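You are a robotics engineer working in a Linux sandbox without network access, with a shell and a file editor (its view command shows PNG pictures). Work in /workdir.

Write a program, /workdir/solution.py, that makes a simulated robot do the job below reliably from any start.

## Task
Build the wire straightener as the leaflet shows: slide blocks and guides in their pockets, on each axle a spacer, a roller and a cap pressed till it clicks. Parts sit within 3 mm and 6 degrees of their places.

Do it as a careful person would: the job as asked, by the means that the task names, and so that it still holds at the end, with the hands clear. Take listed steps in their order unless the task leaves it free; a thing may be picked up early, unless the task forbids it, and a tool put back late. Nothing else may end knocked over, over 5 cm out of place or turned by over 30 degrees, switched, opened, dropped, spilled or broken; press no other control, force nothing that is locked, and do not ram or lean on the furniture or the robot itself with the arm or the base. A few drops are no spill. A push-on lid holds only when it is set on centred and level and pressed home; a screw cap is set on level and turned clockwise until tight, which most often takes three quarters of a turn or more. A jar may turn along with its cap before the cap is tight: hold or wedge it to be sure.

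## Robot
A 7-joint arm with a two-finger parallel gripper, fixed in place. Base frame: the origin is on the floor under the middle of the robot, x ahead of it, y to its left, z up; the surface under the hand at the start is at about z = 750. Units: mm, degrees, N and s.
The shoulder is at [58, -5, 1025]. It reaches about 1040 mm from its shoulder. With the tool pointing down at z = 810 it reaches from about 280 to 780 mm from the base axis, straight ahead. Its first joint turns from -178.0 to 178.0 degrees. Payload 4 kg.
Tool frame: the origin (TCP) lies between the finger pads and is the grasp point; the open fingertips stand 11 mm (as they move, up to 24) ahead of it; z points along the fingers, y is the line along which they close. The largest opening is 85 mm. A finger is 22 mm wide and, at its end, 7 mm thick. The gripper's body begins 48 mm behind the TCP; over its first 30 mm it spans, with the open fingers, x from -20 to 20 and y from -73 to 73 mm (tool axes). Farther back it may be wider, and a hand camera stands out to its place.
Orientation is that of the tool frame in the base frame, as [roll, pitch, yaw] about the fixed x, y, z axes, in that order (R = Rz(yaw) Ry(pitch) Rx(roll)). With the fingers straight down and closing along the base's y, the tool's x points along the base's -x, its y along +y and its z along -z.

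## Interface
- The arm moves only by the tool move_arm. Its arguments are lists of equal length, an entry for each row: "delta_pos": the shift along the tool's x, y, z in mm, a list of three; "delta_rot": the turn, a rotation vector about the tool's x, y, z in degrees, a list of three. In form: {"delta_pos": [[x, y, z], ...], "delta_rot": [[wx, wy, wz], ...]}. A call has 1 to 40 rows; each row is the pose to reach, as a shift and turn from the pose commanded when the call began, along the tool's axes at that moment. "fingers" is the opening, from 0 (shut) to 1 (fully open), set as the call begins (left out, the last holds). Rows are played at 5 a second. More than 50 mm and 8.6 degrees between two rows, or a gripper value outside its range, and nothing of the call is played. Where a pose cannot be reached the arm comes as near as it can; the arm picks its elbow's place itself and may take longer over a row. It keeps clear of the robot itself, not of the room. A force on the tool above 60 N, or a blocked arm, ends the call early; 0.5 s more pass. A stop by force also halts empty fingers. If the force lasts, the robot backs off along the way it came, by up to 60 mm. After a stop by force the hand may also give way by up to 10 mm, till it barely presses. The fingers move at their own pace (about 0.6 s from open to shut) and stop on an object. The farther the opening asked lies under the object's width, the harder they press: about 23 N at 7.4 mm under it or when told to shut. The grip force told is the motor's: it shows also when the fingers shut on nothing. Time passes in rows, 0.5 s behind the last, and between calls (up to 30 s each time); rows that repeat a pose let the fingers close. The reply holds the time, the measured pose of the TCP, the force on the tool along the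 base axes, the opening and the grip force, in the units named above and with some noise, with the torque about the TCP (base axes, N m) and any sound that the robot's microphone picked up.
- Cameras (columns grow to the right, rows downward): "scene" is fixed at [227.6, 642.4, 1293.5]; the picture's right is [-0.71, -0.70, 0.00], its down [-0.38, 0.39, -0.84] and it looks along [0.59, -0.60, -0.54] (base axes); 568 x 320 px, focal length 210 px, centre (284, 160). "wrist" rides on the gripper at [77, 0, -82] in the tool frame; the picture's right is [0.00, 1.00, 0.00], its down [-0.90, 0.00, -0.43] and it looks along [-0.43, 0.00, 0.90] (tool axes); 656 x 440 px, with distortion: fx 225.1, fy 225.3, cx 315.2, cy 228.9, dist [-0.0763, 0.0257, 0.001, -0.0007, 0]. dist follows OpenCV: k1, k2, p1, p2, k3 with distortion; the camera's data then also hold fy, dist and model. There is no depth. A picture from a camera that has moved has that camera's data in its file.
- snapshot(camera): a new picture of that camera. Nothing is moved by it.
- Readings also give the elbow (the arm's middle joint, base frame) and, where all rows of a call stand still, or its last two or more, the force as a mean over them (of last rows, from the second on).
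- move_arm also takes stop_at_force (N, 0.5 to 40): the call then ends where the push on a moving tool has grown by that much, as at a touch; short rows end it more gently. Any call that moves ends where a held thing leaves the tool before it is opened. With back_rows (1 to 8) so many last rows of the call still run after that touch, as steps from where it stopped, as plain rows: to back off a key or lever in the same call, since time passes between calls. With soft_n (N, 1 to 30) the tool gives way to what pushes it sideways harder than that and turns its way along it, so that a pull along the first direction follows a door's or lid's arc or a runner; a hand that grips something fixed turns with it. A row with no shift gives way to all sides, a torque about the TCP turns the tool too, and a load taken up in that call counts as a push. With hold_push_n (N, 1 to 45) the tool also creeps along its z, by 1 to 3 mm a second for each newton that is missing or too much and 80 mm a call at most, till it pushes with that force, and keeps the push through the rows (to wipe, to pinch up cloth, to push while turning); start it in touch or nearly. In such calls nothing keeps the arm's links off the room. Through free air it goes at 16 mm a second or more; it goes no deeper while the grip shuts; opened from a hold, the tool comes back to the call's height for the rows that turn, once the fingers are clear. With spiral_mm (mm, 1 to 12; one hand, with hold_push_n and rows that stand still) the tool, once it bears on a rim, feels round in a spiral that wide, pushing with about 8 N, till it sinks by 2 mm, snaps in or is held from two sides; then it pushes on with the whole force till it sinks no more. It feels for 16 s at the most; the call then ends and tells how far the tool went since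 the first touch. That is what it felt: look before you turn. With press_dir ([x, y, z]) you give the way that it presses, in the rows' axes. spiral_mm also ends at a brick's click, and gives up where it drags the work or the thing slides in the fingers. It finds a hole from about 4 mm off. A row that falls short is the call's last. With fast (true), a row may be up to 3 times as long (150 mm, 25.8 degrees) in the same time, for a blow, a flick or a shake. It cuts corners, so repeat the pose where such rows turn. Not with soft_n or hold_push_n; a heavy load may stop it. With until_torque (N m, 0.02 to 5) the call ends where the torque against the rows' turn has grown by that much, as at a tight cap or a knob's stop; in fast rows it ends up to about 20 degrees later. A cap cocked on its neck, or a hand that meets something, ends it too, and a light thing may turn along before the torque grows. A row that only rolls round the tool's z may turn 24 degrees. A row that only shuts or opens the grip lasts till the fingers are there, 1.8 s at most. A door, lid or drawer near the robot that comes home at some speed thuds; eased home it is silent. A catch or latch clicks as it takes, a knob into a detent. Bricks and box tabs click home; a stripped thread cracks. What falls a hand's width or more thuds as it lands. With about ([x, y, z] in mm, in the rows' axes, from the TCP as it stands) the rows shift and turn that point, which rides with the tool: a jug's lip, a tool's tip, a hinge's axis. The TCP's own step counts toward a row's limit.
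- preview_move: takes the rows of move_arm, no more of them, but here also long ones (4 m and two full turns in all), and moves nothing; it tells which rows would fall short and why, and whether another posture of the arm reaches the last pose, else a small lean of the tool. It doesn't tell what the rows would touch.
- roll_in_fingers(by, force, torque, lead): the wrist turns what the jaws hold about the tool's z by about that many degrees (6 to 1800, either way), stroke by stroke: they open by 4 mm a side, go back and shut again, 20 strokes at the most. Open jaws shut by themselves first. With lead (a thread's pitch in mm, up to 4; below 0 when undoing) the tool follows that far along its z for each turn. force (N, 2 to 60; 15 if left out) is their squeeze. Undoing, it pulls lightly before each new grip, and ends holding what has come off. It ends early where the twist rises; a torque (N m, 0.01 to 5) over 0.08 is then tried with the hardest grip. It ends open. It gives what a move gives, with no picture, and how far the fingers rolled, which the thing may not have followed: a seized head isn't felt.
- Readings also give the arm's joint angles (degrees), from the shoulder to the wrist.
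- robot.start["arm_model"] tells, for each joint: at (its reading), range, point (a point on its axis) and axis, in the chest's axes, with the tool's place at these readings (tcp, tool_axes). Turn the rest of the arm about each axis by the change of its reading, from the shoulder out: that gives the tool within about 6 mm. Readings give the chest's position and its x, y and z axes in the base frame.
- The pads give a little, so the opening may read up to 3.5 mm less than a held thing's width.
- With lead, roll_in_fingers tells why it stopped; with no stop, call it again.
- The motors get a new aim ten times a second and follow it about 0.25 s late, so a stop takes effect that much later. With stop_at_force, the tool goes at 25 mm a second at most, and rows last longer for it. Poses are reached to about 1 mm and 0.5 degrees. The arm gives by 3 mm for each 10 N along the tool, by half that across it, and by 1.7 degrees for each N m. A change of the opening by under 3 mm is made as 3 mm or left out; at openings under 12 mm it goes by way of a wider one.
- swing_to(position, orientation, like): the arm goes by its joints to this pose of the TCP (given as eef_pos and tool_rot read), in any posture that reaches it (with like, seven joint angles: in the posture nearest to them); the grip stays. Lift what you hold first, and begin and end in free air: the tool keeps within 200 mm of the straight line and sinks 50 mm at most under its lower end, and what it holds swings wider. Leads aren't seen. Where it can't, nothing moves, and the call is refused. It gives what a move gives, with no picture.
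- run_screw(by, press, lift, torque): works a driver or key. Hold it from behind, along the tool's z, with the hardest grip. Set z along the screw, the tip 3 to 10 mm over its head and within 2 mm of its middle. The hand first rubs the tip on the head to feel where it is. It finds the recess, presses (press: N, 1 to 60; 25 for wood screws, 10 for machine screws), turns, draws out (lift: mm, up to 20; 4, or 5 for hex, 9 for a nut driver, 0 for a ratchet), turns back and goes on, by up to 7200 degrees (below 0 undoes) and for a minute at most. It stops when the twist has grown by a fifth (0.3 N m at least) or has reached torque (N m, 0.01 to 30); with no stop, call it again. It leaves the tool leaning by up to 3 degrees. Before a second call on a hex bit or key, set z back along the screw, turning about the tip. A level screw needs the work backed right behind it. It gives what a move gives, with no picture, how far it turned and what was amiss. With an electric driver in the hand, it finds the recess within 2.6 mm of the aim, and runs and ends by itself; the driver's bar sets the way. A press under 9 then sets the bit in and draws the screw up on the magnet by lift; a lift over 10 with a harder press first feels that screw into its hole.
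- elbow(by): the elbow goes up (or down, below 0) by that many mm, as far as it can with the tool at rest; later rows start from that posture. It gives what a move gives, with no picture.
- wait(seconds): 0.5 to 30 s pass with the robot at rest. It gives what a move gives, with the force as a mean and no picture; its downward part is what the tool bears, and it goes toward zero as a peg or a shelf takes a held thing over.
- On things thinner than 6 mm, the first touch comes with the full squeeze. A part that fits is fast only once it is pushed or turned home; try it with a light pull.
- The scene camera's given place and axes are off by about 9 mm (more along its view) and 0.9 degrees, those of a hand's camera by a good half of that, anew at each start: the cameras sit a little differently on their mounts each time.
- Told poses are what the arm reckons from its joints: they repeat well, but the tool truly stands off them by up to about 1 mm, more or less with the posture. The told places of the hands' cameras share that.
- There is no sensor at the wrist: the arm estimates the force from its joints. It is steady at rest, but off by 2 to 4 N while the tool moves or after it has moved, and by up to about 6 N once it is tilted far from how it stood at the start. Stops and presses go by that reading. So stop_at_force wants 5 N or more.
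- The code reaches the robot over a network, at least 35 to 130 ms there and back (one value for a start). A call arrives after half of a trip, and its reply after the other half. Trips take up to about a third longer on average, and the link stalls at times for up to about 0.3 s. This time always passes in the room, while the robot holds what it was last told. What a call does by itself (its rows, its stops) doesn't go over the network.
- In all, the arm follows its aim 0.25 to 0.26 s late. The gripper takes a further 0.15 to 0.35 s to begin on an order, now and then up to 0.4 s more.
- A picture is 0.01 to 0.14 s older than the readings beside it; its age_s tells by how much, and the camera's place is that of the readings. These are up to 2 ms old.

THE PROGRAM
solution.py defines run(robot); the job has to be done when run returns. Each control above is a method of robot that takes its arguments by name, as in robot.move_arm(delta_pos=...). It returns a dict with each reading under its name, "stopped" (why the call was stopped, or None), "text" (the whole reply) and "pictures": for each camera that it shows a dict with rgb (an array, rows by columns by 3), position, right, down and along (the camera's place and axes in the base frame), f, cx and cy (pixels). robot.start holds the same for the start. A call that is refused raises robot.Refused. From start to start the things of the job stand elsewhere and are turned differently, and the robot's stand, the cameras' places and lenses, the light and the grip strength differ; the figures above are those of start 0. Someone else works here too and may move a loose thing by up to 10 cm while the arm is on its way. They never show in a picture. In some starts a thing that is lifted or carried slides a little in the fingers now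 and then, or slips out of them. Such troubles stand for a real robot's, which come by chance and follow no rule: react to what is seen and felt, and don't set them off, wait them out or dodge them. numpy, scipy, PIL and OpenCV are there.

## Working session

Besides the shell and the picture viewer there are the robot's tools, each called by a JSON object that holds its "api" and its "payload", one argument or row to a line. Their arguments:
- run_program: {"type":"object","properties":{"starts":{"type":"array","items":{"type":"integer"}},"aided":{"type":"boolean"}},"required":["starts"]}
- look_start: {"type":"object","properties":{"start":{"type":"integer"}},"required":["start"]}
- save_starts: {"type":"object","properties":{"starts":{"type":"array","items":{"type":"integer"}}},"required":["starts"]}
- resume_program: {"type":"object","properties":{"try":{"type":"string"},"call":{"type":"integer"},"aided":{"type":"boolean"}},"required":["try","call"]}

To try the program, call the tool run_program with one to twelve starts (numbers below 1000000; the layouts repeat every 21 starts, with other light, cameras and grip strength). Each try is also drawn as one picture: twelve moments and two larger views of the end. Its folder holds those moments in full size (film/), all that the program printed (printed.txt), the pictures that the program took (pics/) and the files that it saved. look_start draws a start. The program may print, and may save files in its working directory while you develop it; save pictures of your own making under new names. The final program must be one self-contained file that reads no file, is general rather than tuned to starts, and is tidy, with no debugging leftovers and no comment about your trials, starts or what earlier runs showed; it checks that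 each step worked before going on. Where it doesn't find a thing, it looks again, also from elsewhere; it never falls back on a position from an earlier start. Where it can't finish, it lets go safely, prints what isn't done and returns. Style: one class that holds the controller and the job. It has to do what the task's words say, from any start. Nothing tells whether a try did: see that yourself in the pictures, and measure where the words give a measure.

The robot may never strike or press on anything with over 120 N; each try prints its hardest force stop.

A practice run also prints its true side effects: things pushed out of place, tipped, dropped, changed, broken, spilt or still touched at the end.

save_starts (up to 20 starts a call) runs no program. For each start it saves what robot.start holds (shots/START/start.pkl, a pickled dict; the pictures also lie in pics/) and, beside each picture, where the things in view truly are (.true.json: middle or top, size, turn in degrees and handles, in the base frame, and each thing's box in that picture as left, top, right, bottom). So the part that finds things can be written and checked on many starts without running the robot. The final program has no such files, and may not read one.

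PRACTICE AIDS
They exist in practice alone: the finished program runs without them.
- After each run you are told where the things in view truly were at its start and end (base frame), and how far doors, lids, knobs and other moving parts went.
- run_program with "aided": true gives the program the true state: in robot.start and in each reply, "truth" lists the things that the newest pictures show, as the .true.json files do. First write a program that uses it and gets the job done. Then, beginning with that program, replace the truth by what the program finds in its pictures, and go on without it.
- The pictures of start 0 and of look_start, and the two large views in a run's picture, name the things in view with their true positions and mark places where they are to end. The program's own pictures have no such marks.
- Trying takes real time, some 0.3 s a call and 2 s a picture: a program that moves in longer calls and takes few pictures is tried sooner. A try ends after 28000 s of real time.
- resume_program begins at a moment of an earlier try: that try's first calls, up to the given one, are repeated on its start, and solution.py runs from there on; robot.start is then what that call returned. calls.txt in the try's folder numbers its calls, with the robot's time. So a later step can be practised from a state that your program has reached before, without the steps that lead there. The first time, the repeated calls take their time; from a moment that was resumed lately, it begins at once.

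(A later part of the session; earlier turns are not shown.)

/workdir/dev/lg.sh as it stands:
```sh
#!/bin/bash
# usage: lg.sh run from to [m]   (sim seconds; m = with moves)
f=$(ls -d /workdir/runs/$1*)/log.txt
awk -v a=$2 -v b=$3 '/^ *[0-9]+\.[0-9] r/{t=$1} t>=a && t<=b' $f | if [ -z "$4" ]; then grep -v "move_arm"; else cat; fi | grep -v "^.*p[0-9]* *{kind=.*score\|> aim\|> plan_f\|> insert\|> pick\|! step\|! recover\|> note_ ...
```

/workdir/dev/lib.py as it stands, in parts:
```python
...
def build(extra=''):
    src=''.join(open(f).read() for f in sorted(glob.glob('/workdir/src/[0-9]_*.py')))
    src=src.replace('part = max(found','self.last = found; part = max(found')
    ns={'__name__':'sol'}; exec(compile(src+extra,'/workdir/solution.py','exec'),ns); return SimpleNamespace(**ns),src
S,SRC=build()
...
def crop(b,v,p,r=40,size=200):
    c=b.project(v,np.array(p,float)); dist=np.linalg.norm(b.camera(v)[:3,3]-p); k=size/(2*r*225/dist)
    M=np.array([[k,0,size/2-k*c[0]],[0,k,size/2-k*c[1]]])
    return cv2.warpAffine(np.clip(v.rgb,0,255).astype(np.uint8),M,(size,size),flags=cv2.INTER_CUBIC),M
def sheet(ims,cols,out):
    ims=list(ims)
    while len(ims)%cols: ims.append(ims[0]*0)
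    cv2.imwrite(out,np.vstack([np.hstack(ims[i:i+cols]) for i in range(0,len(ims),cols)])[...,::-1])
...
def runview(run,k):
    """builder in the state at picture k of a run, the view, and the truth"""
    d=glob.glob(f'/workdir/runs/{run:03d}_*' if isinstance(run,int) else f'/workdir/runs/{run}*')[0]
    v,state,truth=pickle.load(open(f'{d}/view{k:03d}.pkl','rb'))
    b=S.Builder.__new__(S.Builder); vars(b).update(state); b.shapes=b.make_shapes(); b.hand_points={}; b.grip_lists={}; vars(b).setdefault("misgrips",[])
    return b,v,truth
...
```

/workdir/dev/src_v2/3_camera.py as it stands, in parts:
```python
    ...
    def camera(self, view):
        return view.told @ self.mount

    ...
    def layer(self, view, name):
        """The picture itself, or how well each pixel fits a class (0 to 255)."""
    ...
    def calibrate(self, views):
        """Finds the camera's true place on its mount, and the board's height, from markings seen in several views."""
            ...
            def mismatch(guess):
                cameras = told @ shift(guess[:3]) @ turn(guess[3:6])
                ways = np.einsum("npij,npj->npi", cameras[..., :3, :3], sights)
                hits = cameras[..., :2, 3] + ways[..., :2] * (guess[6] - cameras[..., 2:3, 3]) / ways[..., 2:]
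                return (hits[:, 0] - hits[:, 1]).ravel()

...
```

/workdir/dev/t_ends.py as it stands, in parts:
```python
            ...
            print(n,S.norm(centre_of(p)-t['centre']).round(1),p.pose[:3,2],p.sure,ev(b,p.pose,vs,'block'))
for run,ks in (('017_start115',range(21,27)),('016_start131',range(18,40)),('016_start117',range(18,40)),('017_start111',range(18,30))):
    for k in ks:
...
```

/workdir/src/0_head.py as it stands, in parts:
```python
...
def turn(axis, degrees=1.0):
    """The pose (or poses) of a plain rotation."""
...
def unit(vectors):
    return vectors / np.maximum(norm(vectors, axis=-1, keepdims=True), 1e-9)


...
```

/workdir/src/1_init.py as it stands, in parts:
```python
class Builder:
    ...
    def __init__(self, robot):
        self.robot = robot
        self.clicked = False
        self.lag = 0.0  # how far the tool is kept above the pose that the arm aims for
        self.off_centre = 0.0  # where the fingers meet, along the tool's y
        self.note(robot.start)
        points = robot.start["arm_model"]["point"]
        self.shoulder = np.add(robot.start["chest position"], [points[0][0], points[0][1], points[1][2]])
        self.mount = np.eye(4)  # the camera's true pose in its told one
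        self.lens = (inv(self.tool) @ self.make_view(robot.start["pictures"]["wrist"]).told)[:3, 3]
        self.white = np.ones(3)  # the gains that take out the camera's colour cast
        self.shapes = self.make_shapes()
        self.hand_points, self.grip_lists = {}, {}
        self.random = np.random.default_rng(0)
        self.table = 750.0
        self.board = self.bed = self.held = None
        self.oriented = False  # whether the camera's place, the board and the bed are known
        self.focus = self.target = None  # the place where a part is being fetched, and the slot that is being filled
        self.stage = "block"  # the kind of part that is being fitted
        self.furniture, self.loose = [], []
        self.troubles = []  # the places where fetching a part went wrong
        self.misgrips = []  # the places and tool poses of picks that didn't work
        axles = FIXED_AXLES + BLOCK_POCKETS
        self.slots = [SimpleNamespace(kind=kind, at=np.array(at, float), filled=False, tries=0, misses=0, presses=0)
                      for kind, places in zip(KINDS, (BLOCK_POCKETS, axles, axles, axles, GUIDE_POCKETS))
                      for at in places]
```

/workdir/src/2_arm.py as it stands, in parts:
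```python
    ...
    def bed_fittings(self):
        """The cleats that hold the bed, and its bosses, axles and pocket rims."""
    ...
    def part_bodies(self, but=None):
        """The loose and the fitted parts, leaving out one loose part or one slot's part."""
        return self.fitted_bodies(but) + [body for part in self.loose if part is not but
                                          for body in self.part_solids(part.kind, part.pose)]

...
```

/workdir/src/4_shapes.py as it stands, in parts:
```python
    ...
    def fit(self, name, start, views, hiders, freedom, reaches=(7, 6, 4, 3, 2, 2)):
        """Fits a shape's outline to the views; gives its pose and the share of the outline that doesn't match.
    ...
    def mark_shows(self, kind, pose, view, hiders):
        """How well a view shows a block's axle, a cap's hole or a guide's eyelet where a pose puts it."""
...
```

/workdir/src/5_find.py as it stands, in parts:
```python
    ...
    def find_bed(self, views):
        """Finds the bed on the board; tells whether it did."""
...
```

{"api": "run_program", "payload": {
  "starts": [115,139,123,124,114,126,120,16],
  "aided": true
}}

```text
start 115: the program ran to its end; ended at 880 s after 500 calls; force stops 0; side effects: none; picture: runs/018_start115/film.png
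truly, at the start (base frame, mm): blue slide block middle [481.0, 173.0, 786.0], turned -81.0 degrees; blue slide block middle [516.0, 541.0, 763.0], turned -97.0 degrees; yellow wire guide middle [515.0, 13.0, 784.0], turned 151.0 degrees; yellow wire guide middle [798.0, -131.0, 784.0], turned -114.0 degrees; brass spacer middle [542.0, 162.0, 767.0], turned -137.0 degrees; grooved steel roller middle [658.0, 296.0, 768.0], turned 83.0 degrees; brass spacer middle [727.0, -174.0, 755.0], turned -85.0 degrees; grooved steel roller middle [487.0, 414.0, 768.0], turned 9.0 degrees; brass spacer middle [554.0, -189.0, 755.0], turned 116.0 degrees; grooved steel roller middle [664.0, 520.0, 763.0], turned 63.0 degrees; brass spacer middle [638.0, -147.0, 767.0], turned -125.0 degrees; grooved steel roller middle [534.0, 327.0, 768.0], turned -20.0 degrees; brass spacer middle [692.0, -113.0, 767.0], turned -93.0 degrees; grooved steel roller middle [469.0, 311.0, 768.0], turned -31.0 degrees; red axle cap middle [545.0, -70.0, 768.0], turned 116.0 degrees; red axle cap middle [775.0, -76.0, 768.0], turned -22.0 degrees
truly, at the end (base frame, mm): blue slide block middle [721.0, 213.0, 800.0], turned -90.0 degrees; blue slide block middle [721.0, 147.0, 800.0], turned 90.0 degrees; yellow wire guide middle [736.0, 292.0, 798.0], turned 90.0 degrees; yellow wire guide middle [736.0, 68.0, 798.0], turned -89.0 degrees; grooved steel roller middle [722.0, 214.0, 810.0], turned 143.0 degrees; grooved steel roller middle [750.0, 114.0, 810.0], turned -39.0 degrees; grooved steel roller middle [721.0, 147.0, 810.0], turned 16.0 degrees; grooved steel roller middle [750.0, 180.0, 810.0], turned -62.0 degrees; grooved steel roller middle [750.0, 246.0, 810.0], turned -75.0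 degrees; red axle cap middle [750.0, 246.0, 823.0], turned 100.0 degrees; red axle cap middle [721.0, 147.0, 823.0], turned 45.0 degrees; red axle cap middle [721.0, 213.0, 823.0], turned -157.0 degrees; red axle cap middle [750.0, 180.0, 823.0], turned 6.0 degrees; red axle cap middle [750.0, 114.0, 823.0], turned 78.0 degrees; straightener bed middle [735.0, 180.0, 793.0], turned -90.0 degrees; straightener kit board middle [635.0, 180.0, 759.0], turned -90.0 degrees
camera calibrated on 1899 matches, to 0.30 mm
the straightener is built
sim 880s calls 500 pics 106 real 1248s

start 139: the program ran to its end; ended at 748 s after 460 calls; force stops 0; side effects: none; picture: runs/018_start139/film.png
truly, at the start (base frame, mm): blue slide block middle [619.0, 344.0, 786.0], turned -93.0 degrees; blue slide block middle [465.0, 305.0, 786.0], turned 93.0 degrees; yellow wire guide middle [631.0, 54.0, 784.0], turned -91.0 degrees; yellow wire guide middle [702.0, -22.0, 784.0], turned 23.0 degrees; brass spacer middle [608.0, 136.0, 767.0], turned -103.0 degrees; grooved steel roller middle [485.0, 429.0, 768.0], turned 68.0 degrees; brass spacer middle [719.0, 120.0, 767.0], turned -116.0 degrees; grooved steel roller middle [605.0, 406.0, 768.0], turned -102.0 degrees; grooved steel roller middle [664.0, 619.0, 763.0], turned -37.0 degrees; grooved steel roller middle [487.0, 541.0, 768.0], turned -123.0 degrees; brass spacer middle [515.0, 175.0, 767.0], turned 22.0 degrees; grooved steel roller middle [712.0, 476.0, 768.0], turned 17.0 degrees; red axle cap middle [498.0, 69.0, 768.0], turned -61.0 degrees; red axle cap middle [552.0, 179.0, 768.0], turned -132.0 degrees; red axle cap middle [570.0, 114.0, 768.0], turned 26.0 degrees; red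 axle cap middle [546.0, 42.0, 768.0], turned 109.0 degrees
truly, at the end (base frame, mm): blue slide block middle [721.0, 247.0, 800.0], turned -90.0 degrees; blue slide block middle [721.0, 313.0, 800.0], turned 90.0 degrees; yellow wire guide middle [736.0, 392.0, 798.0], turned -89.0 degrees; yellow wire guide middle [736.0, 168.0, 798.0], turned 90.0 degrees; grooved steel roller middle [750.0, 346.0, 810.0], turned 40.0 degrees; grooved steel roller middle [750.0, 280.0, 810.0], turned -141.0 degrees; grooved steel roller middle [722.0, 247.0, 810.0], turned 62.0 degrees; grooved steel roller middle [750.0, 214.0, 810.0], turned -177.0 degrees; grooved steel roller middle [722.0, 313.0, 810.0], turned 56.0 degrees; red axle cap middle [750.0, 346.0, 823.0], turned 13.0 degrees; red axle cap middle [721.0, 313.0, 823.0], turned -102.0 degrees; red axle cap middle [750.0, 214.0, 823.0], turned 10.0 degrees; red axle cap middle [750.0, 280.0, 823.0], turned 78.0 degrees; red axle cap middle [721.0, 247.0, 823.0], turned 22.0 degrees; straightener bed middle [736.0, 280.0, 793.0], turned -90.0 degrees; straightener kit board middle [635.0, 280.0, 759.0], turned -90.0 degrees
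camera calibrated on 1746 matches, to 0.32 mm
the straightener is built
sim 748s calls 460 pics 97 real 1150s

start 123: the program ran to its end; ended at 1531 s after 751 calls; force stops 0; side effects: none; picture: runs/018_start123/film.png
truly, at the start (base frame, mm): blue slide block middle [560.0, 177.0, 786.0], turned -26.0 degrees; blue slide block middle [551.0, 234.0, 786.0], turned 162.0 degrees; yellow wire guide middle [672.0, 103.0, 784.0], turned -170.0 degrees; yellow wire guide middle [667.0, -43.0, 784.0], turned -83.0 degrees; brass spacer middle [746.0, 110.0, 767.0], turned 158.0 degrees; grooved steel roller middle [786.0, 554.0, 768.0], turned -96.0 degrees; grooved steel roller middle [590.0, 409.0, 768.0], turned -1.0 degrees; brass spacer middle [500.0, 344.0, 767.0], turned -68.0 degrees; grooved steel roller middle [571.0, 536.0, 768.0], turned -68.0 degrees; brass spacer middle [502.0, 200.0, 767.0], turned -177.0 degrees; grooved steel roller middle [500.0, 244.0, 768.0], turned 93.0 degrees; brass spacer middle [525.0, 13.0, 767.0], turned 180.0 degrees; grooved steel roller middle [537.0, 619.0, 763.0], turned -107.0 degrees; red axle cap middle [513.0, -84.0, 756.0], turned -15.0 degrees; red axle cap middle [664.0, -134.0, 756.0], turned 62.0 degrees; red axle cap middle [520.0, 58.0, 768.0], turned -96.0 degrees
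truly, at the end (base frame, mm): blue slide block middle [721.0, 248.0, 800.0], turned -90.0 degrees; blue slide block middle [721.0, 313.0, 800.0], turned 90.0 degrees; yellow wire guide middle [735.0, 168.0, 798.0], turned -90.0 degrees; yellow wire guide middle [735.0, 392.0, 798.0], turned -90.0 degrees; grooved steel roller middle [722.0, 314.0, 810.0], turned 47.0 degrees; grooved steel roller middle [750.0, 280.0, 810.0], turned -37.0 degrees; grooved steel roller middle [749.0, 214.0, 810.0], turned -124.0 degrees; grooved steel roller middle [750.0, 346.0, 810.0], turned 118.0 degrees; grooved steel roller middle [721.0, 248.0, 810.0], turned -33.0 degrees; red axle cap middle [721.0, 248.0, 823.0], turned -116.0 degrees; red axle cap middle [721.0, 313.0, 823.0], turned 114.0 degrees; red axle cap middle [750.0, 280.0, 823.0], turned -134.0 degrees; red axle cap middle [750.0, 346.0, 823.0], turned 13.0 degrees; straightener bed middle [735.0, 280.0, 793.0], turned -90.0 degrees; straightener kit board middle [635.0, 280.0, 759.0], turned -90.0 degrees; straightener leaflet middle [971.0, 434.0, 883.0], turned -90.0 degrees
camera calibrated on 1885 matches, to 0.22 mm
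setback: the spacer slipped in the fingers, or out of them
setback: a swing was cut short: the held thing left the tool; the commanded pose is now the measured one
setback: a swing was cut short: the held thing left the tool; the commanded pose is now the measured one
the straightener is built
sim 1531s calls 751 pics 164 real 2253s

start 124: the program ran to its end; ended at 612 s after 300 calls; force stops 0; side effects: none; picture: runs/018_start124/film.png
truly, at the start (base frame, mm): blue slide block middle [638.0, 383.0, 786.0], turned -8.0 degrees; blue slide block middle [530.0, 177.0, 786.0], turned 76.0 degrees; yellow wire guide middle [503.0, 248.0, 784.0], turned -172.0 degrees; yellow wire guide middle [493.0, -89.0, 784.0], turned -133.0 degrees; brass spacer middle [547.0, -74.0, 767.0], turned 148.0 degrees; grooved steel roller middle [639.0, 229.0, 768.0], turned -100.0 degrees; brass spacer middle [676.0, -117.0, 767.0], turned 162.0 degrees; grooved steel roller middle [782.0, 315.0, 768.0], turned -81.0 degrees; brass spacer middle [530.0, 92.0, 767.0], turned 54.0 degrees; grooved steel roller middle [454.0, 224.0, 765.0], turned 15.0 degrees; brass spacer middle [688.0, -224.0, 755.0], turned 99.0 degrees; grooved steel roller middle [770.0, 522.0, 756.0], turned 131.0 degrees; brass spacer middle [648.0, -48.0, 767.0], turned 37.0 degrees; grooved steel roller middle [709.0, 313.0, 768.0], turned -170.0 degrees; red axle cap middle [772.0, -108.0, 768.0], turned -177.0 degrees; red axle cap middle [606.0, -190.0, 768.0], turned -6.0 degrees
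truly, at the end (base frame, mm): blue slide block middle [720.0, 97.0, 800.0], turned -90.0 degrees; blue slide block middle [720.0, 163.0, 800.0], turned 90.0 degrees; yellow wire guide middle [503.0, 248.0, 784.0], turned -172.0 degrees; yellow wire guide middle [493.0, -89.0, 784.0], turned -133.0 degrees; brass spacer middle [553.0, -77.0, 767.0], turned 154.0 degrees; grooved steel roller middle [639.0, 229.0, 768.0], turned -100.0 degrees; brass spacer middle [677.0, -116.0, 767.0], turned 164.0 degrees; grooved steel roller middle [782.0, 315.0, 768.0], turned -81.0 degrees; brass spacer middle [536.0, 93.0, 767.0], turned 46.0 degrees; grooved steel roller middle [454.0, 224.0, 765.0], turned 15.0 degrees; brass spacer middle [648.0, -49.0, 767.0], turned 36.0 degrees; red axle cap middle [772.0, -108.0, 768.0], turned -177.0 degrees; red axle cap middle [512.0, 133.0, 768.0], turned -131.0 degrees; red axle cap middle [586.0, 215.0, 768.0], turned -166.0 degrees; straightener kit board middle [635.0, 130.0, 759.0], turned -90.0 degrees; straightener bed middle [735.0, 130.0, 793.0], turned -90.0 degrees
camera calibrated on 2240 matches, to 0.39 mm
setback: the grip on the spacer is wrong
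setback: the grip on the spacer is wrong
setback: the grip on the spacer is wrong
setback: the grip on the spacer is wrong
setback: the grip on the spacer is wrong
setback: the grip on the spacer is wrong
setback: the grip on the spacer is wrong
setback: the grip on the spacer is wrong
setback: the grip on the spacer is wrong
setback: the grip on the spacer is wrong
setback: the grip on the spacer is wrong
setback: the grip on the spacer is wrong
not done: the spacer at [14.0, 66.0], the spacer at [14.0, 0.0], the spacer at [14.0, -66.0], the spacer at [-14.0, 33.0], the spacer at [-14.0, -33.0], the roller at [14.0, 66.0], the roller at [14.0, 0.0], the roller at [14.0, -66.0], the roller at [-14.0, 33.0], the roller at [-14.0, -33.0], the cap at [14.0, 66.0], the cap at [14.0, 0.0], the cap at [14.0, -66.0], the cap at [-14.0, 33.0], the cap at [-14.0, -33.0], the guide at [0.0, 112.0], the guide at [0.0, -112.0]
sim 612s calls 300 pics 90 real 740s

start 114: the program ran to its end; ended at 859 s after 490 calls; force stops 0; side effects: none; picture: runs/018_start114/film.png
truly, at the start (base frame, mm): blue slide block middle [549.0, 352.0, 786.0], turned -161.0 degrees; blue slide block middle [513.0, 488.0, 786.0], turned -155.0 degrees; yellow wire guide middle [500.0, 247.0, 784.0], turned -137.0 degrees; yellow wire guide middle [581.0, 270.0, 784.0], turned 73.0 degrees; brass spacer middle [601.0, -225.0, 755.0], turned -22.0 degrees; grooved steel roller middle [612.0, 390.0, 768.0], turned 168.0 degrees; brass spacer middle [617.0, 77.0, 767.0], turned 148.0 degrees; grooved steel roller middle [747.0, 351.0, 768.0], turned 147.0 degrees; grooved steel roller middle [559.0, 414.0, 768.0], turned 89.0 degrees; brass spacer middle [747.0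, -124.0, 767.0], turned -27.0 degrees; grooved steel roller middle [681.0, 522.0, 762.0], turned 139.0 degrees; grooved steel roller middle [568.0, 169.0, 768.0], turned 35.0 degrees; red axle cap middle [513.0, 119.0, 768.0], turned -78.0 degrees; red axle cap middle [477.0, -28.0, 768.0], turned 142.0 degrees; red axle cap middle [542.0, 32.0, 768.0], turned 121.0 degrees; red axle cap middle [614.0, -137.0, 768.0], turned -36.0 degrees
truly, at the end (base frame, mm): blue slide block middle [721.0, 214.0, 800.0], turned 90.0 degrees; blue slide block middle [721.0, 148.0, 800.0], turned 90.0 degrees; yellow wire guide middle [735.0, 292.0, 798.0], turned -90.0 degrees; yellow wire guide middle [736.0, 68.0, 798.0], turned 91.0 degrees; grooved steel roller middle [750.0, 114.0, 810.0], turned 143.0 degrees; grooved steel roller middle [721.0, 214.0, 810.0], turned -166.0 degrees; grooved steel roller middle [750.0, 181.0, 810.0], turned 38.0 degrees; grooved steel roller middle [722.0, 148.0, 810.0], turned 69.0 degrees; grooved steel roller middle [750.0, 246.0, 810.0], turned 15.0 degrees; red axle cap middle [721.0, 148.0, 823.0], turned -56.0 degrees; red axle cap middle [750.0, 114.0, 823.0], turned -35.0 degrees; red axle cap middle [750.0, 246.0, 823.0], turned -141.0 degrees; red axle cap middle [750.0, 180.0, 823.0], turned 158.0 degrees; red axle cap middle [721.0, 214.0, 823.0], turned 17.0 degrees; straightener bed middle [736.0, 180.0, 793.0], turned -90.0 degrees; straightener kit board middle [635.0, 180.0, 759.0], turned -90.0 degrees
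camera calibrated on 2299 matches, to 0.20 mm
setback: a swing was cut short: the held thing left the tool; the commanded pose is now the measured one
the straightener is built
sim 859s calls 490 pics 102 real 1368s

start 126: the program ran to its end; ended at 768 s after 434 calls; force stops 0; side effects: none; picture: runs/018_start126/film.png
truly, at the start (base frame, mm): blue slide block middle [741.0, 508.0, 786.0], turned 60.0 degrees; blue slide block middle [635.0, 300.0, 786.0], turned 128.0 degrees; yellow wire guide middle [503.0, 368.0, 784.0], turned -139.0 degrees; yellow wire guide middle [514.0, 210.0, 784.0], turned -145.0 degrees; brass spacer middle [594.0, 95.0, 767.0], turned -166.0 degrees; grooved steel roller middle [483.0, 421.0, 768.0], turned -8.0 degrees; brass spacer middle [366.0, -24.0, 755.0], turned -26.0 degrees; grooved steel roller middle [533.0, 292.0, 768.0], turned 81.0 degrees; grooved steel roller middle [599.0, 582.0, 756.0], turned -97.0 degrees; brass spacer middle [469.0, 35.0, 767.0], turned 105.0 degrees; grooved steel roller middle [571.0, 342.0, 768.0], turned -103.0 degrees; brass spacer middle [630.0, 92.0, 767.0], turned 10.0 degrees; grooved steel roller middle [509.0, 548.0, 768.0], turned -178.0 degrees; red axle cap middle [508.0, 106.0, 768.0], turned 92.0 degrees; red axle cap middle [606.0, -84.0, 768.0], turned -53.0 degrees; red axle cap middle [656.0, -168.0, 756.0], turned 132.0 degrees
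truly, at the end (base frame, mm): blue slide block middle [721.0, 197.0, 800.0], turned -90.0 degrees; blue slide block middle [722.0, 263.0, 800.0], turned 90.0 degrees; yellow wire guide middle [736.0, 118.0, 798.0], turned 90.0 degrees; yellow wire guide middle [736.0, 342.0, 798.0], turned -90.0 degrees; grooved steel roller middle [751.0, 230.0, 810.0], turned -67.0 degrees; grooved steel roller middle [750.0, 296.0, 810.0], turned 78.0 degrees; grooved steel roller middle [722.0, 197.0, 810.0], turned -84.0 degrees; grooved steel roller middle [751.0, 164.0, 810.0], turned -126.0 degrees; grooved steel roller middle [722.0, 262.0, 810.0], turned -164.0 degrees; red axle cap middle [750.0, 296.0, 823.0], turned 40.0 degrees; red axle cap middle [750.0, 230.0, 823.0], turned -13.0 degrees; red axle cap middle [721.0, 197.0, 823.0], turned -169.0 degrees; red axle cap middle [722.0, 263.0, 823.0], turned -4.0 degrees; red axle cap middle [750.0, 164.0, 823.0], turned -164.0 degrees; straightener bed middle [736.0, 230.0, 793.0], turned -90.0 degrees; straightener kit board middle [635.0, 230.0, 759.0], turned -90.0 degrees
camera calibrated on 2247 matches, to 0.18 mm
the straightener is built
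sim 768s calls 434 pics 92 real 1147s

start 120: the program ran to its end; ended at 983 s after 538 calls; force stops 0; side effects: none; picture: runs/018_start120/film.png
truly, at the start (base frame, mm): blue slide block middle [544.0, 264.0, 786.0], turned 47.0 degrees; blue slide block middle [561.0, 169.0, 786.0], turned -79.0 degrees; yellow wire guide middle [629.0, -74.0, 784.0], turned 88.0 degrees; yellow wire guide middle [507.0, -16.0, 784.0], turned 37.0 degrees; brass spacer middle [746.0, -27.0, 767.0], turned 176.0 degrees; grooved steel roller middle [598.0, 349.0, 768.0], turned -40.0 degrees; brass spacer middle [630.0, -278.0, 755.0], turned 160.0 degrees; grooved steel roller middle [794.0, 494.0, 756.0], turned -156.0 degrees; brass spacer middle [465.0, -231.0, 755.0], turned 63.0 degrees; grooved steel roller middle [468.0, 329.0, 768.0], turned 165.0 degrees; brass spacer middle [651.0, -138.0, 767.0], turned 71.0 degrees; grooved steel roller middle [581.0, 447.0, 768.0], turned 110.0 degrees; brass spacer middle [649.0, 56.0, 767.0], turned -176.0 degrees; grooved steel roller middle [487.0, 204.0, 768.0], turned -114.0 degrees; red axle cap middle [595.0, -70.0, 768.0], turned 26.0 degrees; red axle cap middle [646.0, -227.0, 756.0], turned -134.0 degrees
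truly, at the end (base frame, mm): blue slide block middle [721.0, 97.0, 800.0], turned 90.0 degrees; blue slide block middle [721.0, 163.0, 800.0], turned -90.0 degrees; yellow wire guide middle [736.0, 18.0, 798.0], turned 90.0 degrees; yellow wire guide middle [736.0, 243.0, 798.0], turned 90.0 degrees; grooved steel roller middle [722.0, 164.0, 810.0], turned 32.0 degrees; grooved steel roller middle [722.0, 97.0, 810.0], turned -117.0 degrees; grooved steel roller middle [750.0, 130.0, 810.0], turned 112.0 degrees; grooved steel roller middle [750.0, 64.0, 810.0], turned 58.0 degrees; grooved steel roller middle [750.0, 196.0, 810.0], turned -94.0 degrees; red axle cap middle [750.0, 64.0, 823.0], turned 32.0 degrees; red axle cap middle [721.0, 97.0, 823.0], turned 70.0 degrees; red axle cap middle [721.0, 163.0, 823.0], turned -126.0 degrees; red axle cap middle [750.0, 196.0, 823.0], turned -8.0 degrees; red axle cap middle [750.0, 130.0, 823.0], turned 87.0 degrees; straightener bed middle [735.0, 130.0, 793.0], turned -90.0 degrees; straightener kit board middle [635.0, 130.0, 759.0], turned -90.0 degrees
camera calibrated on 2449 matches, to 0.19 mm
the straightener is built
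sim 983s calls 538 pics 112 real 1397s

start 16: the program ran to its end; ended at 783 s after 449 calls; force stops 0; side effects: none; picture: runs/018_start16/film.png
truly, at the start (base frame, mm): blue slide block middle [505.0, 411.0, 786.0], turned 168.0 degrees; blue slide block middle [489.0, 472.0, 786.0], turned -22.0 degrees; yellow wire guide middle [635.0, 242.0, 784.0], turned -136.0 degrees; yellow wire guide middle [660.0, -127.0, 784.0], turned 154.0 degrees; brass spacer middle [525.0, -75.0, 767.0], turned 132.0 degrees; grooved steel roller middle [630.0, 350.0, 768.0], turned -26.0 degrees; brass spacer middle [507.0, -37.0, 767.0], turned -32.0 degrees; grooved steel roller middle [562.0, 531.0, 756.0], turned 59.0 degrees; brass spacer middle [748.0, -195.0, 755.0], turned 22.0 degrees; grooved steel roller middle [782.0, 404.0, 768.0], turned -108.0 degrees; brass spacer middle [706.0, -126.0, 767.0], turned 99.0 degrees; grooved steel roller middle [529.0, 316.0, 768.0], turned -59.0 degrees; brass spacer middle [487.0, -84.0, 767.0], turned -107.0 degrees; grooved steel roller middle [546.0, 252.0, 768.0], turned -105.0 degrees; red axle cap middle [480.0, 165.0, 768.0], turned 84.0 degrees; red axle cap middle [516.0, -124.0, 768.0], turned -45.0 degrees
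truly, at the end (base frame, mm): blue slide block middle [721.0, 214.0, 800.0], turned 90.0 degrees; blue slide block middle [721.0, 148.0, 800.0], turned -90.0 degrees; yellow wire guide middle [736.0, 68.0, 798.0], turned -89.0 degrees; yellow wire guide middle [735.0, 292.0, 798.0], turned 90.0 degrees; grooved steel roller middle [721.0, 214.0, 810.0], turned 21.0 degrees; grooved steel roller middle [750.0, 114.0, 810.0], turned 3.0 degrees; grooved steel roller middle [721.0, 147.0, 810.0], turned -48.0 degrees; grooved steel roller middle [750.0, 246.0, 810.0], turned -52.0 degrees; grooved steel roller middle [750.0, 180.0, 810.0], turned -145.0 degrees; red axle cap middle [721.0, 148.0, 823.0], turned 49.0 degrees; red axle cap middle [721.0, 214.0, 823.0], turned 75.0 degrees; red axle cap middle [750.0, 114.0, 823.0], turned 123.0 degrees; red axle cap middle [750.0, 180.0, 823.0], turned 116.0 degrees; red axle cap middle [750.0, 246.0, 823.0], turned 37.0 degrees; straightener bed middle [735.0, 180.0, 793.0], turned -90.0 degrees; straightener kit board middle [635.0, 180.0, 759.0], turned -90.0 degrees
camera calibrated on 2134 matches, to 0.14 mm
setback: the spacer isn't where it was
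the straightener is built
sim 783s calls 449 pics 93 real 1228s
```

```bash
cd /workdir; W=220 dev/lg.sh 018_start124 30 215 m | grep -v "{kind=" | grep -v "'sf': 10" | head -60; grep "survey" -A22 runs/018_start124/log.txt | grep "{kind" | cut -c1-100 | head -19
```

```text
40.4 #34 p17 fit board n15 d[ 3.2 -2.8 -0.5] r[-0. -0.1 -0. ] m0.09
40.4 #34 p17 fit carton n15 d[-28.1 -5.1 -0.2] r[ 0.1 0.1 -0. ] m0.08
40.4 #34 p17 fit bed n15 d[ 6.3 -0.2 -0.3] r[ 0.1 -0.1 0.1] m0.15
40.4 #34 p17 < plan_fitting {start=<[528.4 176.2 775.6] z[ 0 0 100] yaw-104> goal=<[718.4 162. 789.7] z[ 0 0 100] yaw-90> tool=<[ 2.2 0. 25.5] z[ -9 0 -100] yaw90> width=26.00 extras=[14, 14]}
#35 [0. 0. 0.] {'fingers': 0.47058823529411764} -> [671.9 459.7 891.5] F[ 1.6 -0.8 -1.6] w40.5 
68.3 #38 p18 fit block n1 d[ 1.7 -0.1 -0.2] r[-0. 0. 0.2] m0.14
#40 [-2. 0.4 20.7] {'sf': 8} -> [528. 176.9 800.5] F[ 0. -0.2 0.2] w40.5 
#41 [0. 0. 0.] {'fingers': 0.0} -> [528. 176.9 800.6] F[0.1 0.1 0.5] w26.0 
#42 [ 4.3 -0.1 -45.1] {} -> [528.4 176.9 846. ] F[-0.7 0. -2. ] w26.0 
80.3 #45 p19 see_held True d[ 0.4 0.2 -0. ]
80.3 #45 p19 fit bed n1 d[ 2.9 -0.5 -0.1] r[-0. 0. -0.1] m0.09
#46 [-1.1 -0.8 3.5] {'sf': 8} -> [715.3 162.6 826.5] F[ 1.2 -1.4 0.7] w26.0 
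#47 [ 0.4 0.5 -0.3] {'sf': 8} -> [715.6 161.4 828. ] F[ 1.2 -1. -0.1] w26.0 
#48 [ 0. -0.7 1.2] {'sf': 8} -> [716.1 162.5 826.4] F[ 1.1 -1.1 0.4] w26.0 
84.3 #48 p19 > feel_home 
#49 [-0.9 -0. 9.5] {'sf': 8} -> [717.9 162.4 817.2] F[ 6.3 -0.8 0. ] w26.0 
#50 [-1. 0. 10.3] {'sf': 8} -> [717.9 162.4 815. ] F[ 1.9 -1.3 1.4] w26.0 STOP
88.6 #50 p19 < feel_home True
#51 [0. 0. 0.] {'fingers': 0.47058823529411764} -> [717.9 162.4 815.1] F[ 1.1 -1.5 1. ] w40.0 
#52 [ 4.5 0. -44.8] {} -> [717.9 162.5 859.6] F[ 0.3 -0.5 -1.1] w40.0 
91.9 #53 p20 fit bed n1 d[ 2.8 -0.3 -0.3] r[ 0. -0. -0.1] m0.10
91.9 #53 p20 fit block n1 d[ 1.5 -0. 0. ] r[ 0. -0. 0.6] m0.32
98.3 #58 p22 < plan_fitting {start=<[636. 382.9 775.2] z[ 0 0 100] yaw-7> goal=<[718.5 96. 789.6] z[ 0 0 100] yaw-90> tool=<[ 2.2 0. 25.5] z[ -9 0 -100] yaw90> width=26.00 extras=[14, 14]}
#59 [0. 0. 0.] {'fingers': 0.47058823529411764} -> [586.6 362.6 843.4] F[1.7 1.1 0. ] w40.0 
104.2 #62 p23 fit block n1 d[ 1. 0.2 -0.2] r[-0. 0. -0.4] m0.24
#64 [-2.1 0.7 20.1] {'sf': 8} -> [637.3 381.2 800.3] F[0.4 0.8 0.2] w40.0 
#65 [-0.3 -0.6 -0.3] {'sf': 8} -> [636.3 380.5 800.5] F[ 0.2 1. -0.4] w40.0 
#66 [0. 0. 0.] {'fingers': 0.0} -> [636.3 380.4 800.7] F[ 0.2 0.4 -0.3] w26.0 
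#67 [ 4.1 0.2 -44.7] {} -> [636.3 380.6 846.3] F[ 0.7 -0.3 -0.1] w26.0 
119.9 #72 p24 see_held True d[-0.6 0. -0. ]
119.9 #72 p24 fit bed n1 d[ 2.8 -0.5 -0.3] r[-0. 0.1 -0. ] m0.09
#73 [ 0.4 -0. 2.7] {'sf': 8} -> [715.7 96.2 828.1] F[ 0.4 -0.3 -0.7] w26.0 
#74 [ 0.5 -0. 0.8] {'sf': 8} -> [717.2 96.1 826.3] F[ 0.2 0. -1.1] w26.0 
#75 [-0.8 -0.1 -1.1] {'sf': 8} -> [715.9 96.6 828.4] F[ 0.5 -0.1 -1.9] w26.0 
122.9 #75 p24 > feel_home 
#76 [-1. -0.1 11. ] {'sf': 8} -> [717.6 96.7 817.5] F[ 3.5 0.8 -0.1] w26.0 
#77 [-1. -0.1 10.1] {'sf': 8} -> [717.6 96.6 814.8] F[ 0.4 -0.4 0. ] w26.0 STOP
127.5 #77 p24 < feel_home True
#78 [0. 0. 0.] {'fingers': 0.47058823529411764} -> [717.6 96.7 814.8] F[-0.2 -0.1 -0.6] w40.0 
#79 [ 4.5 0.1 -44.8] {} -> [718. 96.8 859.8] F[ 0.5 -0.1 -0.2] w40.0 
130.8 #80 p25 fit bed n1 d[ 2.5 -0.1 -0.7] r[-0.2 0. -0.1] m0.09
130.8 #80 p25 fit block n1 d[ 1.6 -0.1 0. ] r[ 0. -0. -0.1] m0.30
130.8 #80 p25 > inspect 
149.1 #87 p28 fit bed n3 d[-1.5 0.3 -0.9] r[-0.2 -0.1 0.1] m0.13
149.1 #87 p28 fit bed n3 d[ 0.1 0.1 -0.5] r[-0.2 0. -0.1] m0.11
149.1 #87 p28 fit bed n3 d[ 0.1 0.1 -0.5] r[-0.2 0. -0.1] m0.11
149.1 #87 p28 fit block n3 d[ 1.6 -0.5 -0.1] r[-0. -0. 0.3] m0.42
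149.1 #87 p28 fit block n3 d[ 2.6 -1.1 -0.3] r[-0. 0. 0.3] m0.48
149.1 #87 p28 < plan_fitting {start=<[545.7 -75.1 771.8] z[ 0 0 100] yaw-72> goal=<[744.6 195.5 802.7] z[ 0 0 100] yaw-80> tool=<[ 1.9 0. 21.9] z[ -9 0 -100] yaw90> width=18.00 extras=[14, 14]}
#88 [0. 0. 0.] {'fingers': 0.3764705882352941} -> [684.7 172.7 892.6] F[ 1.5 -0.1 -1.4] w32.0 
153.7 #90 p29 fit spacer n1 d[ 1.2 0.3 -0.1] r[0. 0. 0.] m0.20
#92 [-1.1 0.2 19.5] {'sf': 8} -> [545.4 -75.5 793.9] F[-0.4 -0.5 0.2] w32.0 
#93 [0. 0. 0.] {'fingers': 0.0} -> [545.2 -74.9 796.1] F[-0.8 -0.4 3.4] w0.0 
#94 [0. 0. 0.] {'fingers': 0.3764705882352941} -> [545. -74.9 796.1] F[ 0.3 -0.6 -0.7] w32.0 
161.6 #94 p29 ! pick: the grip on the spacer is wrong
161.6 #94 p29 > recover 
#95 [ 9.9 0.6 -108.5] {} -> [544.9 -75.6 903.4] F[ 1. -0.9 -1.7] w32.0 
164.4 #95 p29 > search [[545.7 -75.1 771.8]]
174.7 #101 p32 < plan_fitting {start=<[528.7 91.1 771.9] z[ 0 0 100] yaw-114> goal=<[744.6 195.5 802.7] z[ 0 0 100] yaw-80> tool=<[ 1.9 0. 21.9] z[ -9 0 -100] yaw90> width=18.00 extras=[14, 14]}
#102 [0. 0. 0.] {'fingers': 0.3764705882352941} -> [491.5 -12. 907.5] F[ 1. -0.2 0.4] w32.0 
  40.4 r116 #34 p17    {kind=block pose=<[636.3 382.5 775.7] z[  0   0 100] yaw174> score=-0.15 tilt
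  40.4 r116 #34 p17    {kind=block pose=<[528.4 176.2 775.6] z[  0   0 100] yaw-104> score=-0.07 til
  40.4 r116 #34 p17    {kind=guide pose=<[501.4 247.1 789.5] z[  0   0 100] yaw-173> score=0.01 tilt
  40.4 r116 #34 p17    {kind=guide pose=<[491.7 -89.9 789.3] z[  0   0 100] yaw-133> score=0.08 tilt
  40.4 r116 #34 p17    {kind=spacer pose=<[ 685.4 -225.3  760.5] z[  0   0 100] yaw78> score=0.10 ti
  40.4 r116 #34 p17    {kind=spacer pose=<[528.7  91.1 771.9] z[  0   0 100] yaw96> score=0.11 tilt=
  40.4 r116 #34 p17    {kind=spacer pose=<[ 674.3 -118.   772.1] z[  0   0 100] yaw95> score=0.16 ti
  40.4 r116 #34 p17    {kind=spacer pose=<[545.7 -75.1 771.8] z[  0   0 100] yaw88> score=0.15 tilt=
  40.4 r116 #34 p17    {kind=spacer pose=<[646.5 -48.9 772.1] z[  0   0 100] yaw95> score=0.09 tilt=
  40.4 r116 #34 p17    {kind=cap pose=<[ 770.1 -108.9  773.2] z[  0   0 100] yaw96> score=0.14 tilt=
  40.4 r116 #34 p17    {kind=cap pose=<[ 604.1 -191.   773.3] z[  0   0 100] yaw103> score=0.20 tilt
  40.4 r116 #34 p17    {kind=cap pose=<[510.5 132.3 773.2] z[  0   0 100] yaw84> score=0.21 tilt=0 e
  40.4 r116 #34 p17    {kind=cap pose=<[584.3 214.2 773.2] z[  0   0 100] yaw83> score=0.19 tilt=0 e
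  40.4 r116 #34 p17    {kind=cap pose=<[ 517.2 -215.2  763.3] z[  -2 -100    0] yaw179> score=0.10 t
  40.4 r116 #34 p17    {kind=roller pose=<[768.2 520.6 761.1] z[  0   0 100] yaw88> score=0.17 tilt=
  40.4 r116 #34 p17    {kind=roller pose=<[707.1 312.1 773. ] z[  0   0 100] yaw92> score=0.17 tilt=
  40.4 r116 #34 p17    {kind=roller pose=<[780.1 314.3 773. ] z[  0   0 100] yaw88> score=0.17 tilt=
  40.4 r116 #34 p17    {kind=roller pose=<[637.7 228.2 772.8] z[  0   0 100] yaw89> score=0.18 tilt=
  40.4 r116 #34 p17    {kind=roller pose=<[452.9 223.  770.5] z[-70  -2  71] yaw-84> score=-0.01 til
```

```bash
cd /workdir; W=150 dev/lg.sh 018_start123 30 1600 | grep "> step\|!\|> survey\|> set_down\|feel_home False\|> inspect\|> search" | awk '{printf "%s; ", $0} END {print ""}' | sed 's/#[0-9]* //g; s/kind=//g; s/ misses=0//g; s/> //g' | cut -c1-5000; grep -c snap runs/018_start123/log.txt
```

```text
50.8 p17 step [{block at=[-14. 33.] tries=0}]; 98.4 p20 step [{block at=[-14. -33.] tries=0}]; 129.7 p23 inspect ; 142.5 p26 step [{spacer at=[14. 66.] tries=0}]; 173.6 p29 step [{spacer at=[14. 0.] tries=0}]; 204.8 p32 step [{spacer at=[ 14. -66.] tries=0}]; 232.1 p35 step [{spacer at=[-14. 33.] tries=0}]; 259.7 p38 step [{spacer at=[-14. -33.] tries=0}]; 273.0 p39 ! pick: the spacer slipped in the fingers, or out of them; 276.4 p39 search [[625.8 11.1 834.6]]; 285.1 p42 step [{spacer at=[-14. -33.] tries=1}]; 317.6 p45 inspect ; 328.6 p48 step [{roller at=[14. 66.] tries=0}]; 359.8 p51 step [{roller at=[14. 0.] tries=0}]; 387.8 p54 step [{roller at=[ 14. -66.] tries=0}]; 417.3 p57 step [{roller at=[-14. 33.] tries=0}]; 430.3 p58 set_down ; 450.0 p58 step [{roller at=[-14. 33.] tries=1}]; 495.4 p63 step [{roller at=[-14. -33.] tries=0}]; 519.2 p67 set_down ; 525.6 p67 !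 set_down: a swing was cut short: the held thing left the tool; the commanded pose is now the measured one; 529.2 p67 inspect ; 539.7 p70 search [[607.9 247.7 819.8]]; 557.2 p73 step [{roller at=[-14. -33.] tries=1}]; 591.2 p76 inspect ; 601.2 p79 step [{cap at=[14. 66.] tries=0}]; 639.3 p82 step [{cap at=[14. 0.] tries=0}]; 675.3 p85 step [{cap at=[ 14. -66.] tries=0}]; 690.3 p86 ! insert: a swing was cut short: the held thing left the tool; the commanded pose is now the measured one; 693.1 p86 search [[677.7 66.3 869.8]]; 702.6 p89 step [{cap at=[ 14. -66.] tries=1}]; 733.7 p92 step [{cap at=[-14. 33.] tries=0}]; 763.2 p95 step [{cap at=[-14. -33.] tries=0}]; 829.2 p101 set_down ; 841.2 p101 step [{cap at=[-14. -33.] tries=1}]; 891.0 p107 set_down ; 909.2 p107 step [{cap at=[-14. -33.] tries=2}]; 945.8 p111 set_down ; 960.0 p111 step [{cap at=[-14. -33.] tries=3}]; 1011.3 p117 set_down ; 1029.6 p117 step [{cap at=[-14. -33.] tries=4}]; 1066.3 p121 set_down ; 1087.7 p121 step [{cap at=[-14. -33.] tries=5}]; 1138.4 p127 set_down ; 1156.4 p127 step [{cap at=[-14. -33.] tries=6}]; 1193.2 p131 set_down ; 1214.6 p131 step [{cap at=[-14. -33.] tries=7}]; 1265.2 p137 set_down ; 1283.6 p137 step [{cap at=[-14. -33.] tries=8}]; 1323.7 p141 set_down ; 1337.4 p141 step [{cap at=[-14. -33.] tries=9}]; 1387.7 p147 set_down ; 1402.5 p147 step [{cap at=[-14. -33.] tries=10}]; 1446.4 p152 inspect ; 1457.4 p155 step [{guide at=[ 0. 112.] tries=0}]; 1488.7 p158 step [{guide at=[ 0. -112.] tries=0}]; 1518.4 p161 inspect ; 
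5
```

```bash
cd /workdir/dev; export OMP_NUM_THREADS=1 OPENBLAS_NUM_THREADS=1; cat > t_cal.py <<'E'
from lib import *
import lib
src=SRC.replace("return (hits[:, 0] - hits[:, 1]).ravel()","return np.r_[(hits[:, 0] - hits[:, 1]).ravel(), np.full(200,FIX*(guess[6]-762))]")
for run,k1 in (('018_start124',17),('016_start134',17),('018_start139',17),('017_start111',17),('018_start16',17)):
    for fix in (0,3):
        ns={'__name__':'sol','FIX':fix}; exec(compile(src,'x','exec'),ns)
        b,_,truth=runview(run,k1+1); b.__class__=ns['Builder']; V=[runview(run,k)[1] for k in range(k1-14,k1+1)]
        for v in V: v.maps={}
        b.mount=np.eye(4); b.table=750; b.board[2,3]=756; bed=b.bed; b.bed=None
        b.calibrate(V); b.board,m=b.fit("board", b.board, V, [], S.RESTING, (22, 16, 10, 5, 3, 2, 2)); b.find_bed(V)
        out=[]
        for k in range(18,60):
            b2,v,_=runview(run,k); v.maps={}
            if b2.target is not None and b2.held is not None:
                p,mm=b.fit('bed',b.bed,[v],b.bed_fittings()+b2.part_bodies(),S.NEARBY,(3,2,2)); out.append(p[:3,3]-b.bed[:3,3])
        print(run,fix,'table %.1f'%b.table,b.mount[:3,3],S.Rotation.from_matrix(b.mount[:3,:3]).as_rotvec(degrees=True),'board',b.board[:3,3],'bed',b.bed[:3,3],'close',np.mean(out,0),len(out))
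E
python t_cal.py
```

```text
camera calibrated on 2810 matches, to 0.35 mm
018_start124 0 table 755.1 [ 2.22 -1.37 -3.35] [ 0.06 -0.3  -0.15] board [633.27 129.2  760.6 ] bed [732.59 129.04 766.37] close [ 2.72 -0.51 -0.15] 2
camera calibrated on 2582 matches, to 0.38 mm
018_start124 3 table 750.0 [ 2.19 -2.29  1.59] [ 0.01 -0.34 -0.14] board [634.25 129.47 755.75] bed [733.74 129.05 761.56] close [ 0.64 -0.4  -0.24] 2
camera calibrated on 2057 matches, to 0.28 mm
016_start134 0 table 752.5 [-3.23  3.06  6.76] [ 0.23  0.5  -0.21] board [632.69  80.9  757.24] bed [731.75  80.35 762.91] close [0.99 0.62 0.11] 13
camera calibrated on 2060 matches, to 0.29 mm
016_start134 3 table 750.0 [-3.33  2.69  9.22] [ 0.22  0.5  -0.21] board [633.16  81.01 754.77] bed [732.26  80.41 760.49] close [0.12 0.71 0.1 ] 13
camera calibrated on 2020 matches, to 0.31 mm
018_start139 0 table 749.1 [ 7.83 -0.82  1.27] [-0.33  0.14  0.1 ] board [633.84 280.71 754.75] bed [733.6  280.24 760.24] close [0.14 0.3  0.02] 11
camera calibrated on 1982 matches, to 0.31 mm
018_start139 3 table 750.0 [ 7.74 -0.67  0.37] [-0.33  0.14  0.09] board [633.63 280.69 755.63] bed [733.38 280.16 761.2 ] close [ 0.39  0.41 -0.02] 11
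camera calibrated on 1968 matches, to 0.19 mm
017_start111 0 table 750.2 [ 0.71 -3.71  3.86] [ 0.04 -0.05 -0.04] board [683.45 228.76 755.19] bed [782.47 228.58 761.2 ] close [ 0.71  0.13 -0.16] 9
camera calibrated on 1949 matches, to 0.19 mm
017_start111 3 table 750.0 [ 0.71 -3.74  4.04] [ 0.04 -0.05 -0.03] board [683.48 228.79 755.  ] bed [782.55 228.63 761.03] close [ 0.61  0.11 -0.17] 9
camera calibrated on 2484 matches, to 0.14 mm
018_start16 0 table 749.7 [-0.11  2.37 -3.64] [ 0.2   0.09 -0.32] board [634.54 180.95 755.13] bed [733.97 180.69 760.99] close [ 0.14  0.13 -0.09] 11
camera calibrated on 2492 matches, to 0.14 mm
018_start16 3 table 750.0 [-0.11  2.42 -3.91] [ 0.2   0.09 -0.33] board [634.47 180.96 755.41] bed [733.89 180.67 761.27] close [ 0.27  0.15 -0.1 ] 11
```

```bash
cd /workdir; W=250 dev/lg.sh 018_start123 760 1420 | grep "< examine\|< plan_" | sed 's/score=[-0-9.]* //; s/#[0-9]* //; s/kind=cap pose=//; s/ extras.*//'
```

```text
804.1 p100 < examine {<[693.3 101.9 770.1] z[-14 -99 0] yaw172> tilt=90 misfit=0.08 sure=False}
804.1 p100 < plan_staging {start=<[693.3 101.9 770.1] z[-14 -99 0] yaw172> goal=<[561.2 145.4 770. ] z[ 50 -87 0] yaw-150> tool=<[22.4 1.8 -0. ] z[-94 -34 0] yaw90> width=13.00
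870.8 p106 < examine {<[561. 145.3 769.8] z[-51 86 0] yaw31> tilt=90 misfit=0.12 sure=False}
870.8 p106 < plan_staging {start=<[561. 145.3 769.8] z[-51 86 0] yaw-149> goal=<[576.3 70.4 769.8] z[-10 -18 98] yaw-30> tool=<[-18.2 0. 17. ] z[ 64 0 -77] yaw90> width=16.00
927.0 p110 < examine {<[579.5 73.6 768.6] z[ 0 0 -100] yaw96> tilt=0 misfit=0.06 sure=True}
927.0 p110 < plan_staging {start=<[579.5 73.6 768.6] z[ 0 0 -100] yaw26> goal=<[561.2 145.4 771. ] z[ 49 -85 -21] yaw30> tool=<[-15.8 0. -18.4] z[82 0 57] yaw90> width=16.00
990.4 p116 < examine {<[561.8 148.1 770. ] z[-52 85 0] yaw-149> tilt=90 misfit=0.08 sure=False}
990.4 p116 < plan_staging {start=<[561.8 148.1 770. ] z[-52 85 0] yaw-149> goal=<[576.3 70.4 769.8] z[-10 -18 98] yaw-30> tool=<[-18.2 0. 17. ] z[ 64 0 -77] yaw90> width=16.00
1048.4 p120 < examine {<[577.6 72. 768.5] z[ 0 0 -100] yaw99> tilt=0 misfit=0.05 sure=True}
1048.4 p120 < plan_staging {start=<[577.6 72. 768.5] z[ 0 0 -100] yaw169> goal=<[561.2 145.4 771. ] z[ 49 -85 -21] yaw30> tool=<[-15.8 0. -18.4] z[82 0 57] yaw90> width=16.00
1118.3 p126 < examine {<[560.3 147.1 769.7] z[-45 89 0] yaw27> tilt=90 misfit=0.11 sure=False}
1118.3 p126 < plan_staging {start=<[560.3 147.1 769.7] z[-45 89 0] yaw-153> goal=<[576.3 70.4 769.8] z[-10 -18 98] yaw-30> tool=<[-18.2 0. 17. ] z[ 64 0 -77] yaw90> width=16.00
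1174.2 p130 < examine {<[578.6 71.8 768.5] z[ 0 0 -100] yaw90> tilt=0 misfit=0.04 sure=True}
1174.2 p130 < plan_staging {start=<[578.6 71.8 768.5] z[ 0 0 -100] yaw170> goal=<[561.2 145.4 771. ] z[ 49 -85 -21] yaw30> tool=<[-15.8 0. -18.4] z[82 0 57] yaw90> width=16.00
1245.0 p136 < examine {<[561.6 147.4 769.9] z[-49 87 0] yaw-150> tilt=90 misfit=0.08 sure=False}
1245.0 p136 < plan_staging {start=<[561.6 147.4 769.9] z[-49 87 0] yaw-150> goal=<[576.3 70.4 769.8] z[-10 -18 98] yaw-30> tool=<[-18.2 0. 17. ] z[ 64 0 -77] yaw90> width=16.00
1303.4 p140 < examine {<[579.4 73.7 768.6] z[ 0 0 -100] yaw87> tilt=0 misfit=0.06 sure=True}
1303.4 p140 < plan_staging {start=<[579.4 73.7 768.6] z[ 0 0 -100] yaw27> goal=<[561.2 145.4 771. ] z[ 49 -85 -21] yaw30> tool=<[-15.8 0. -18.4] z[82 0 57] yaw90> width=16.00
1368.6 p146 < examine {<[562.2 148.1 769.8] z[ 51 -86 0] yaw-150> tilt=90 misfit=0.10 sure=True}
1368.6 p146 < plan_staging {start=<[562.2 148.1 769.8] z[ 51 -86 0] yaw30> goal=<[576.3 70.4 769.8] z[-10 -18 98] yaw-30> tool=<[-18.2 0. 17. ] z[ 64 0 -77] yaw90> width=16.00
1411.7 p149 < examine {<[577.8 72.4 768.4] z[ 0 0 100] yaw88> tilt=0 misfit=0.05 sure=True}
1411.7 p149 < plan_fitting {start=<[577.8 72.4 768.4] z[ 0 0 100] yaw-62> goal=<[721.9 246.9 821.9] z[ 0 0 100] yaw-70> tool=<[ 1.8 0. 21. ] z[ -9 0 -100] yaw90> width=16.00
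```

```bash
cd /workdir/dev; export OMP_NUM_THREADS=1 OPENBLAS_NUM_THREADS=1; cat > t_tmp.py <<'E'
from lib import *
ims=[]
for k in (96,97,98,99,100,102,103,104,105,106,142,143,144,145,146):
    b,v,truth=runview('018_start123',k); v.maps={}
    bb=runview('018_start123',{9:101,10:101 if k==100 else 107,14:147}[k//10])[0]
    p=[p for p in bb.loose if p.kind=='cap'][0]
    im=crop(b,v,p.pose[:3,3],18,160)[0]
    w=SimpleNamespace(**vars(v)); w.rgb=np.dstack([b.layer(v,'dark')]*3)
    poses=p.pose,p.pose@S.turn(S.Y,180)
    print(k,[round(float(b.mark_shows('cap',q,v,[])),2) for q in poses], (S.unit(b.camera(v)[:3,3]-p.pose[:3,3])@-p.pose[:3,2]).round(2))
    ims.append(np.vstack([im,crop(b,w,p.pose[:3,3],18,160)[0]]))
sheet(ims,5,'/tmp/a.png')
E
python t_tmp.py
```

```text
96 [0.0, 0.0] -0.02
97 [0.0, -0.31] -0.64
98 [0.0, -0.03] -0.27
99 [0.0, 0.0] -0.06
100 [0.01, 0.0] 0.25
102 [0.0, 0.0] 0.01
103 [0.0, 0.04] -0.28
104 [0.02, 0.0] 0.57
105 [0.0, 0.0] 0.21
106 [0.0, 0.0] 0.17
142 [0.0, 0.0] -0.02
143 [0.02, 0.0] 0.26
144 [0.0, -0.06] -0.58
145 [0.0, 0.0] -0.05
146 [0.24, 0.0] 0.41
```

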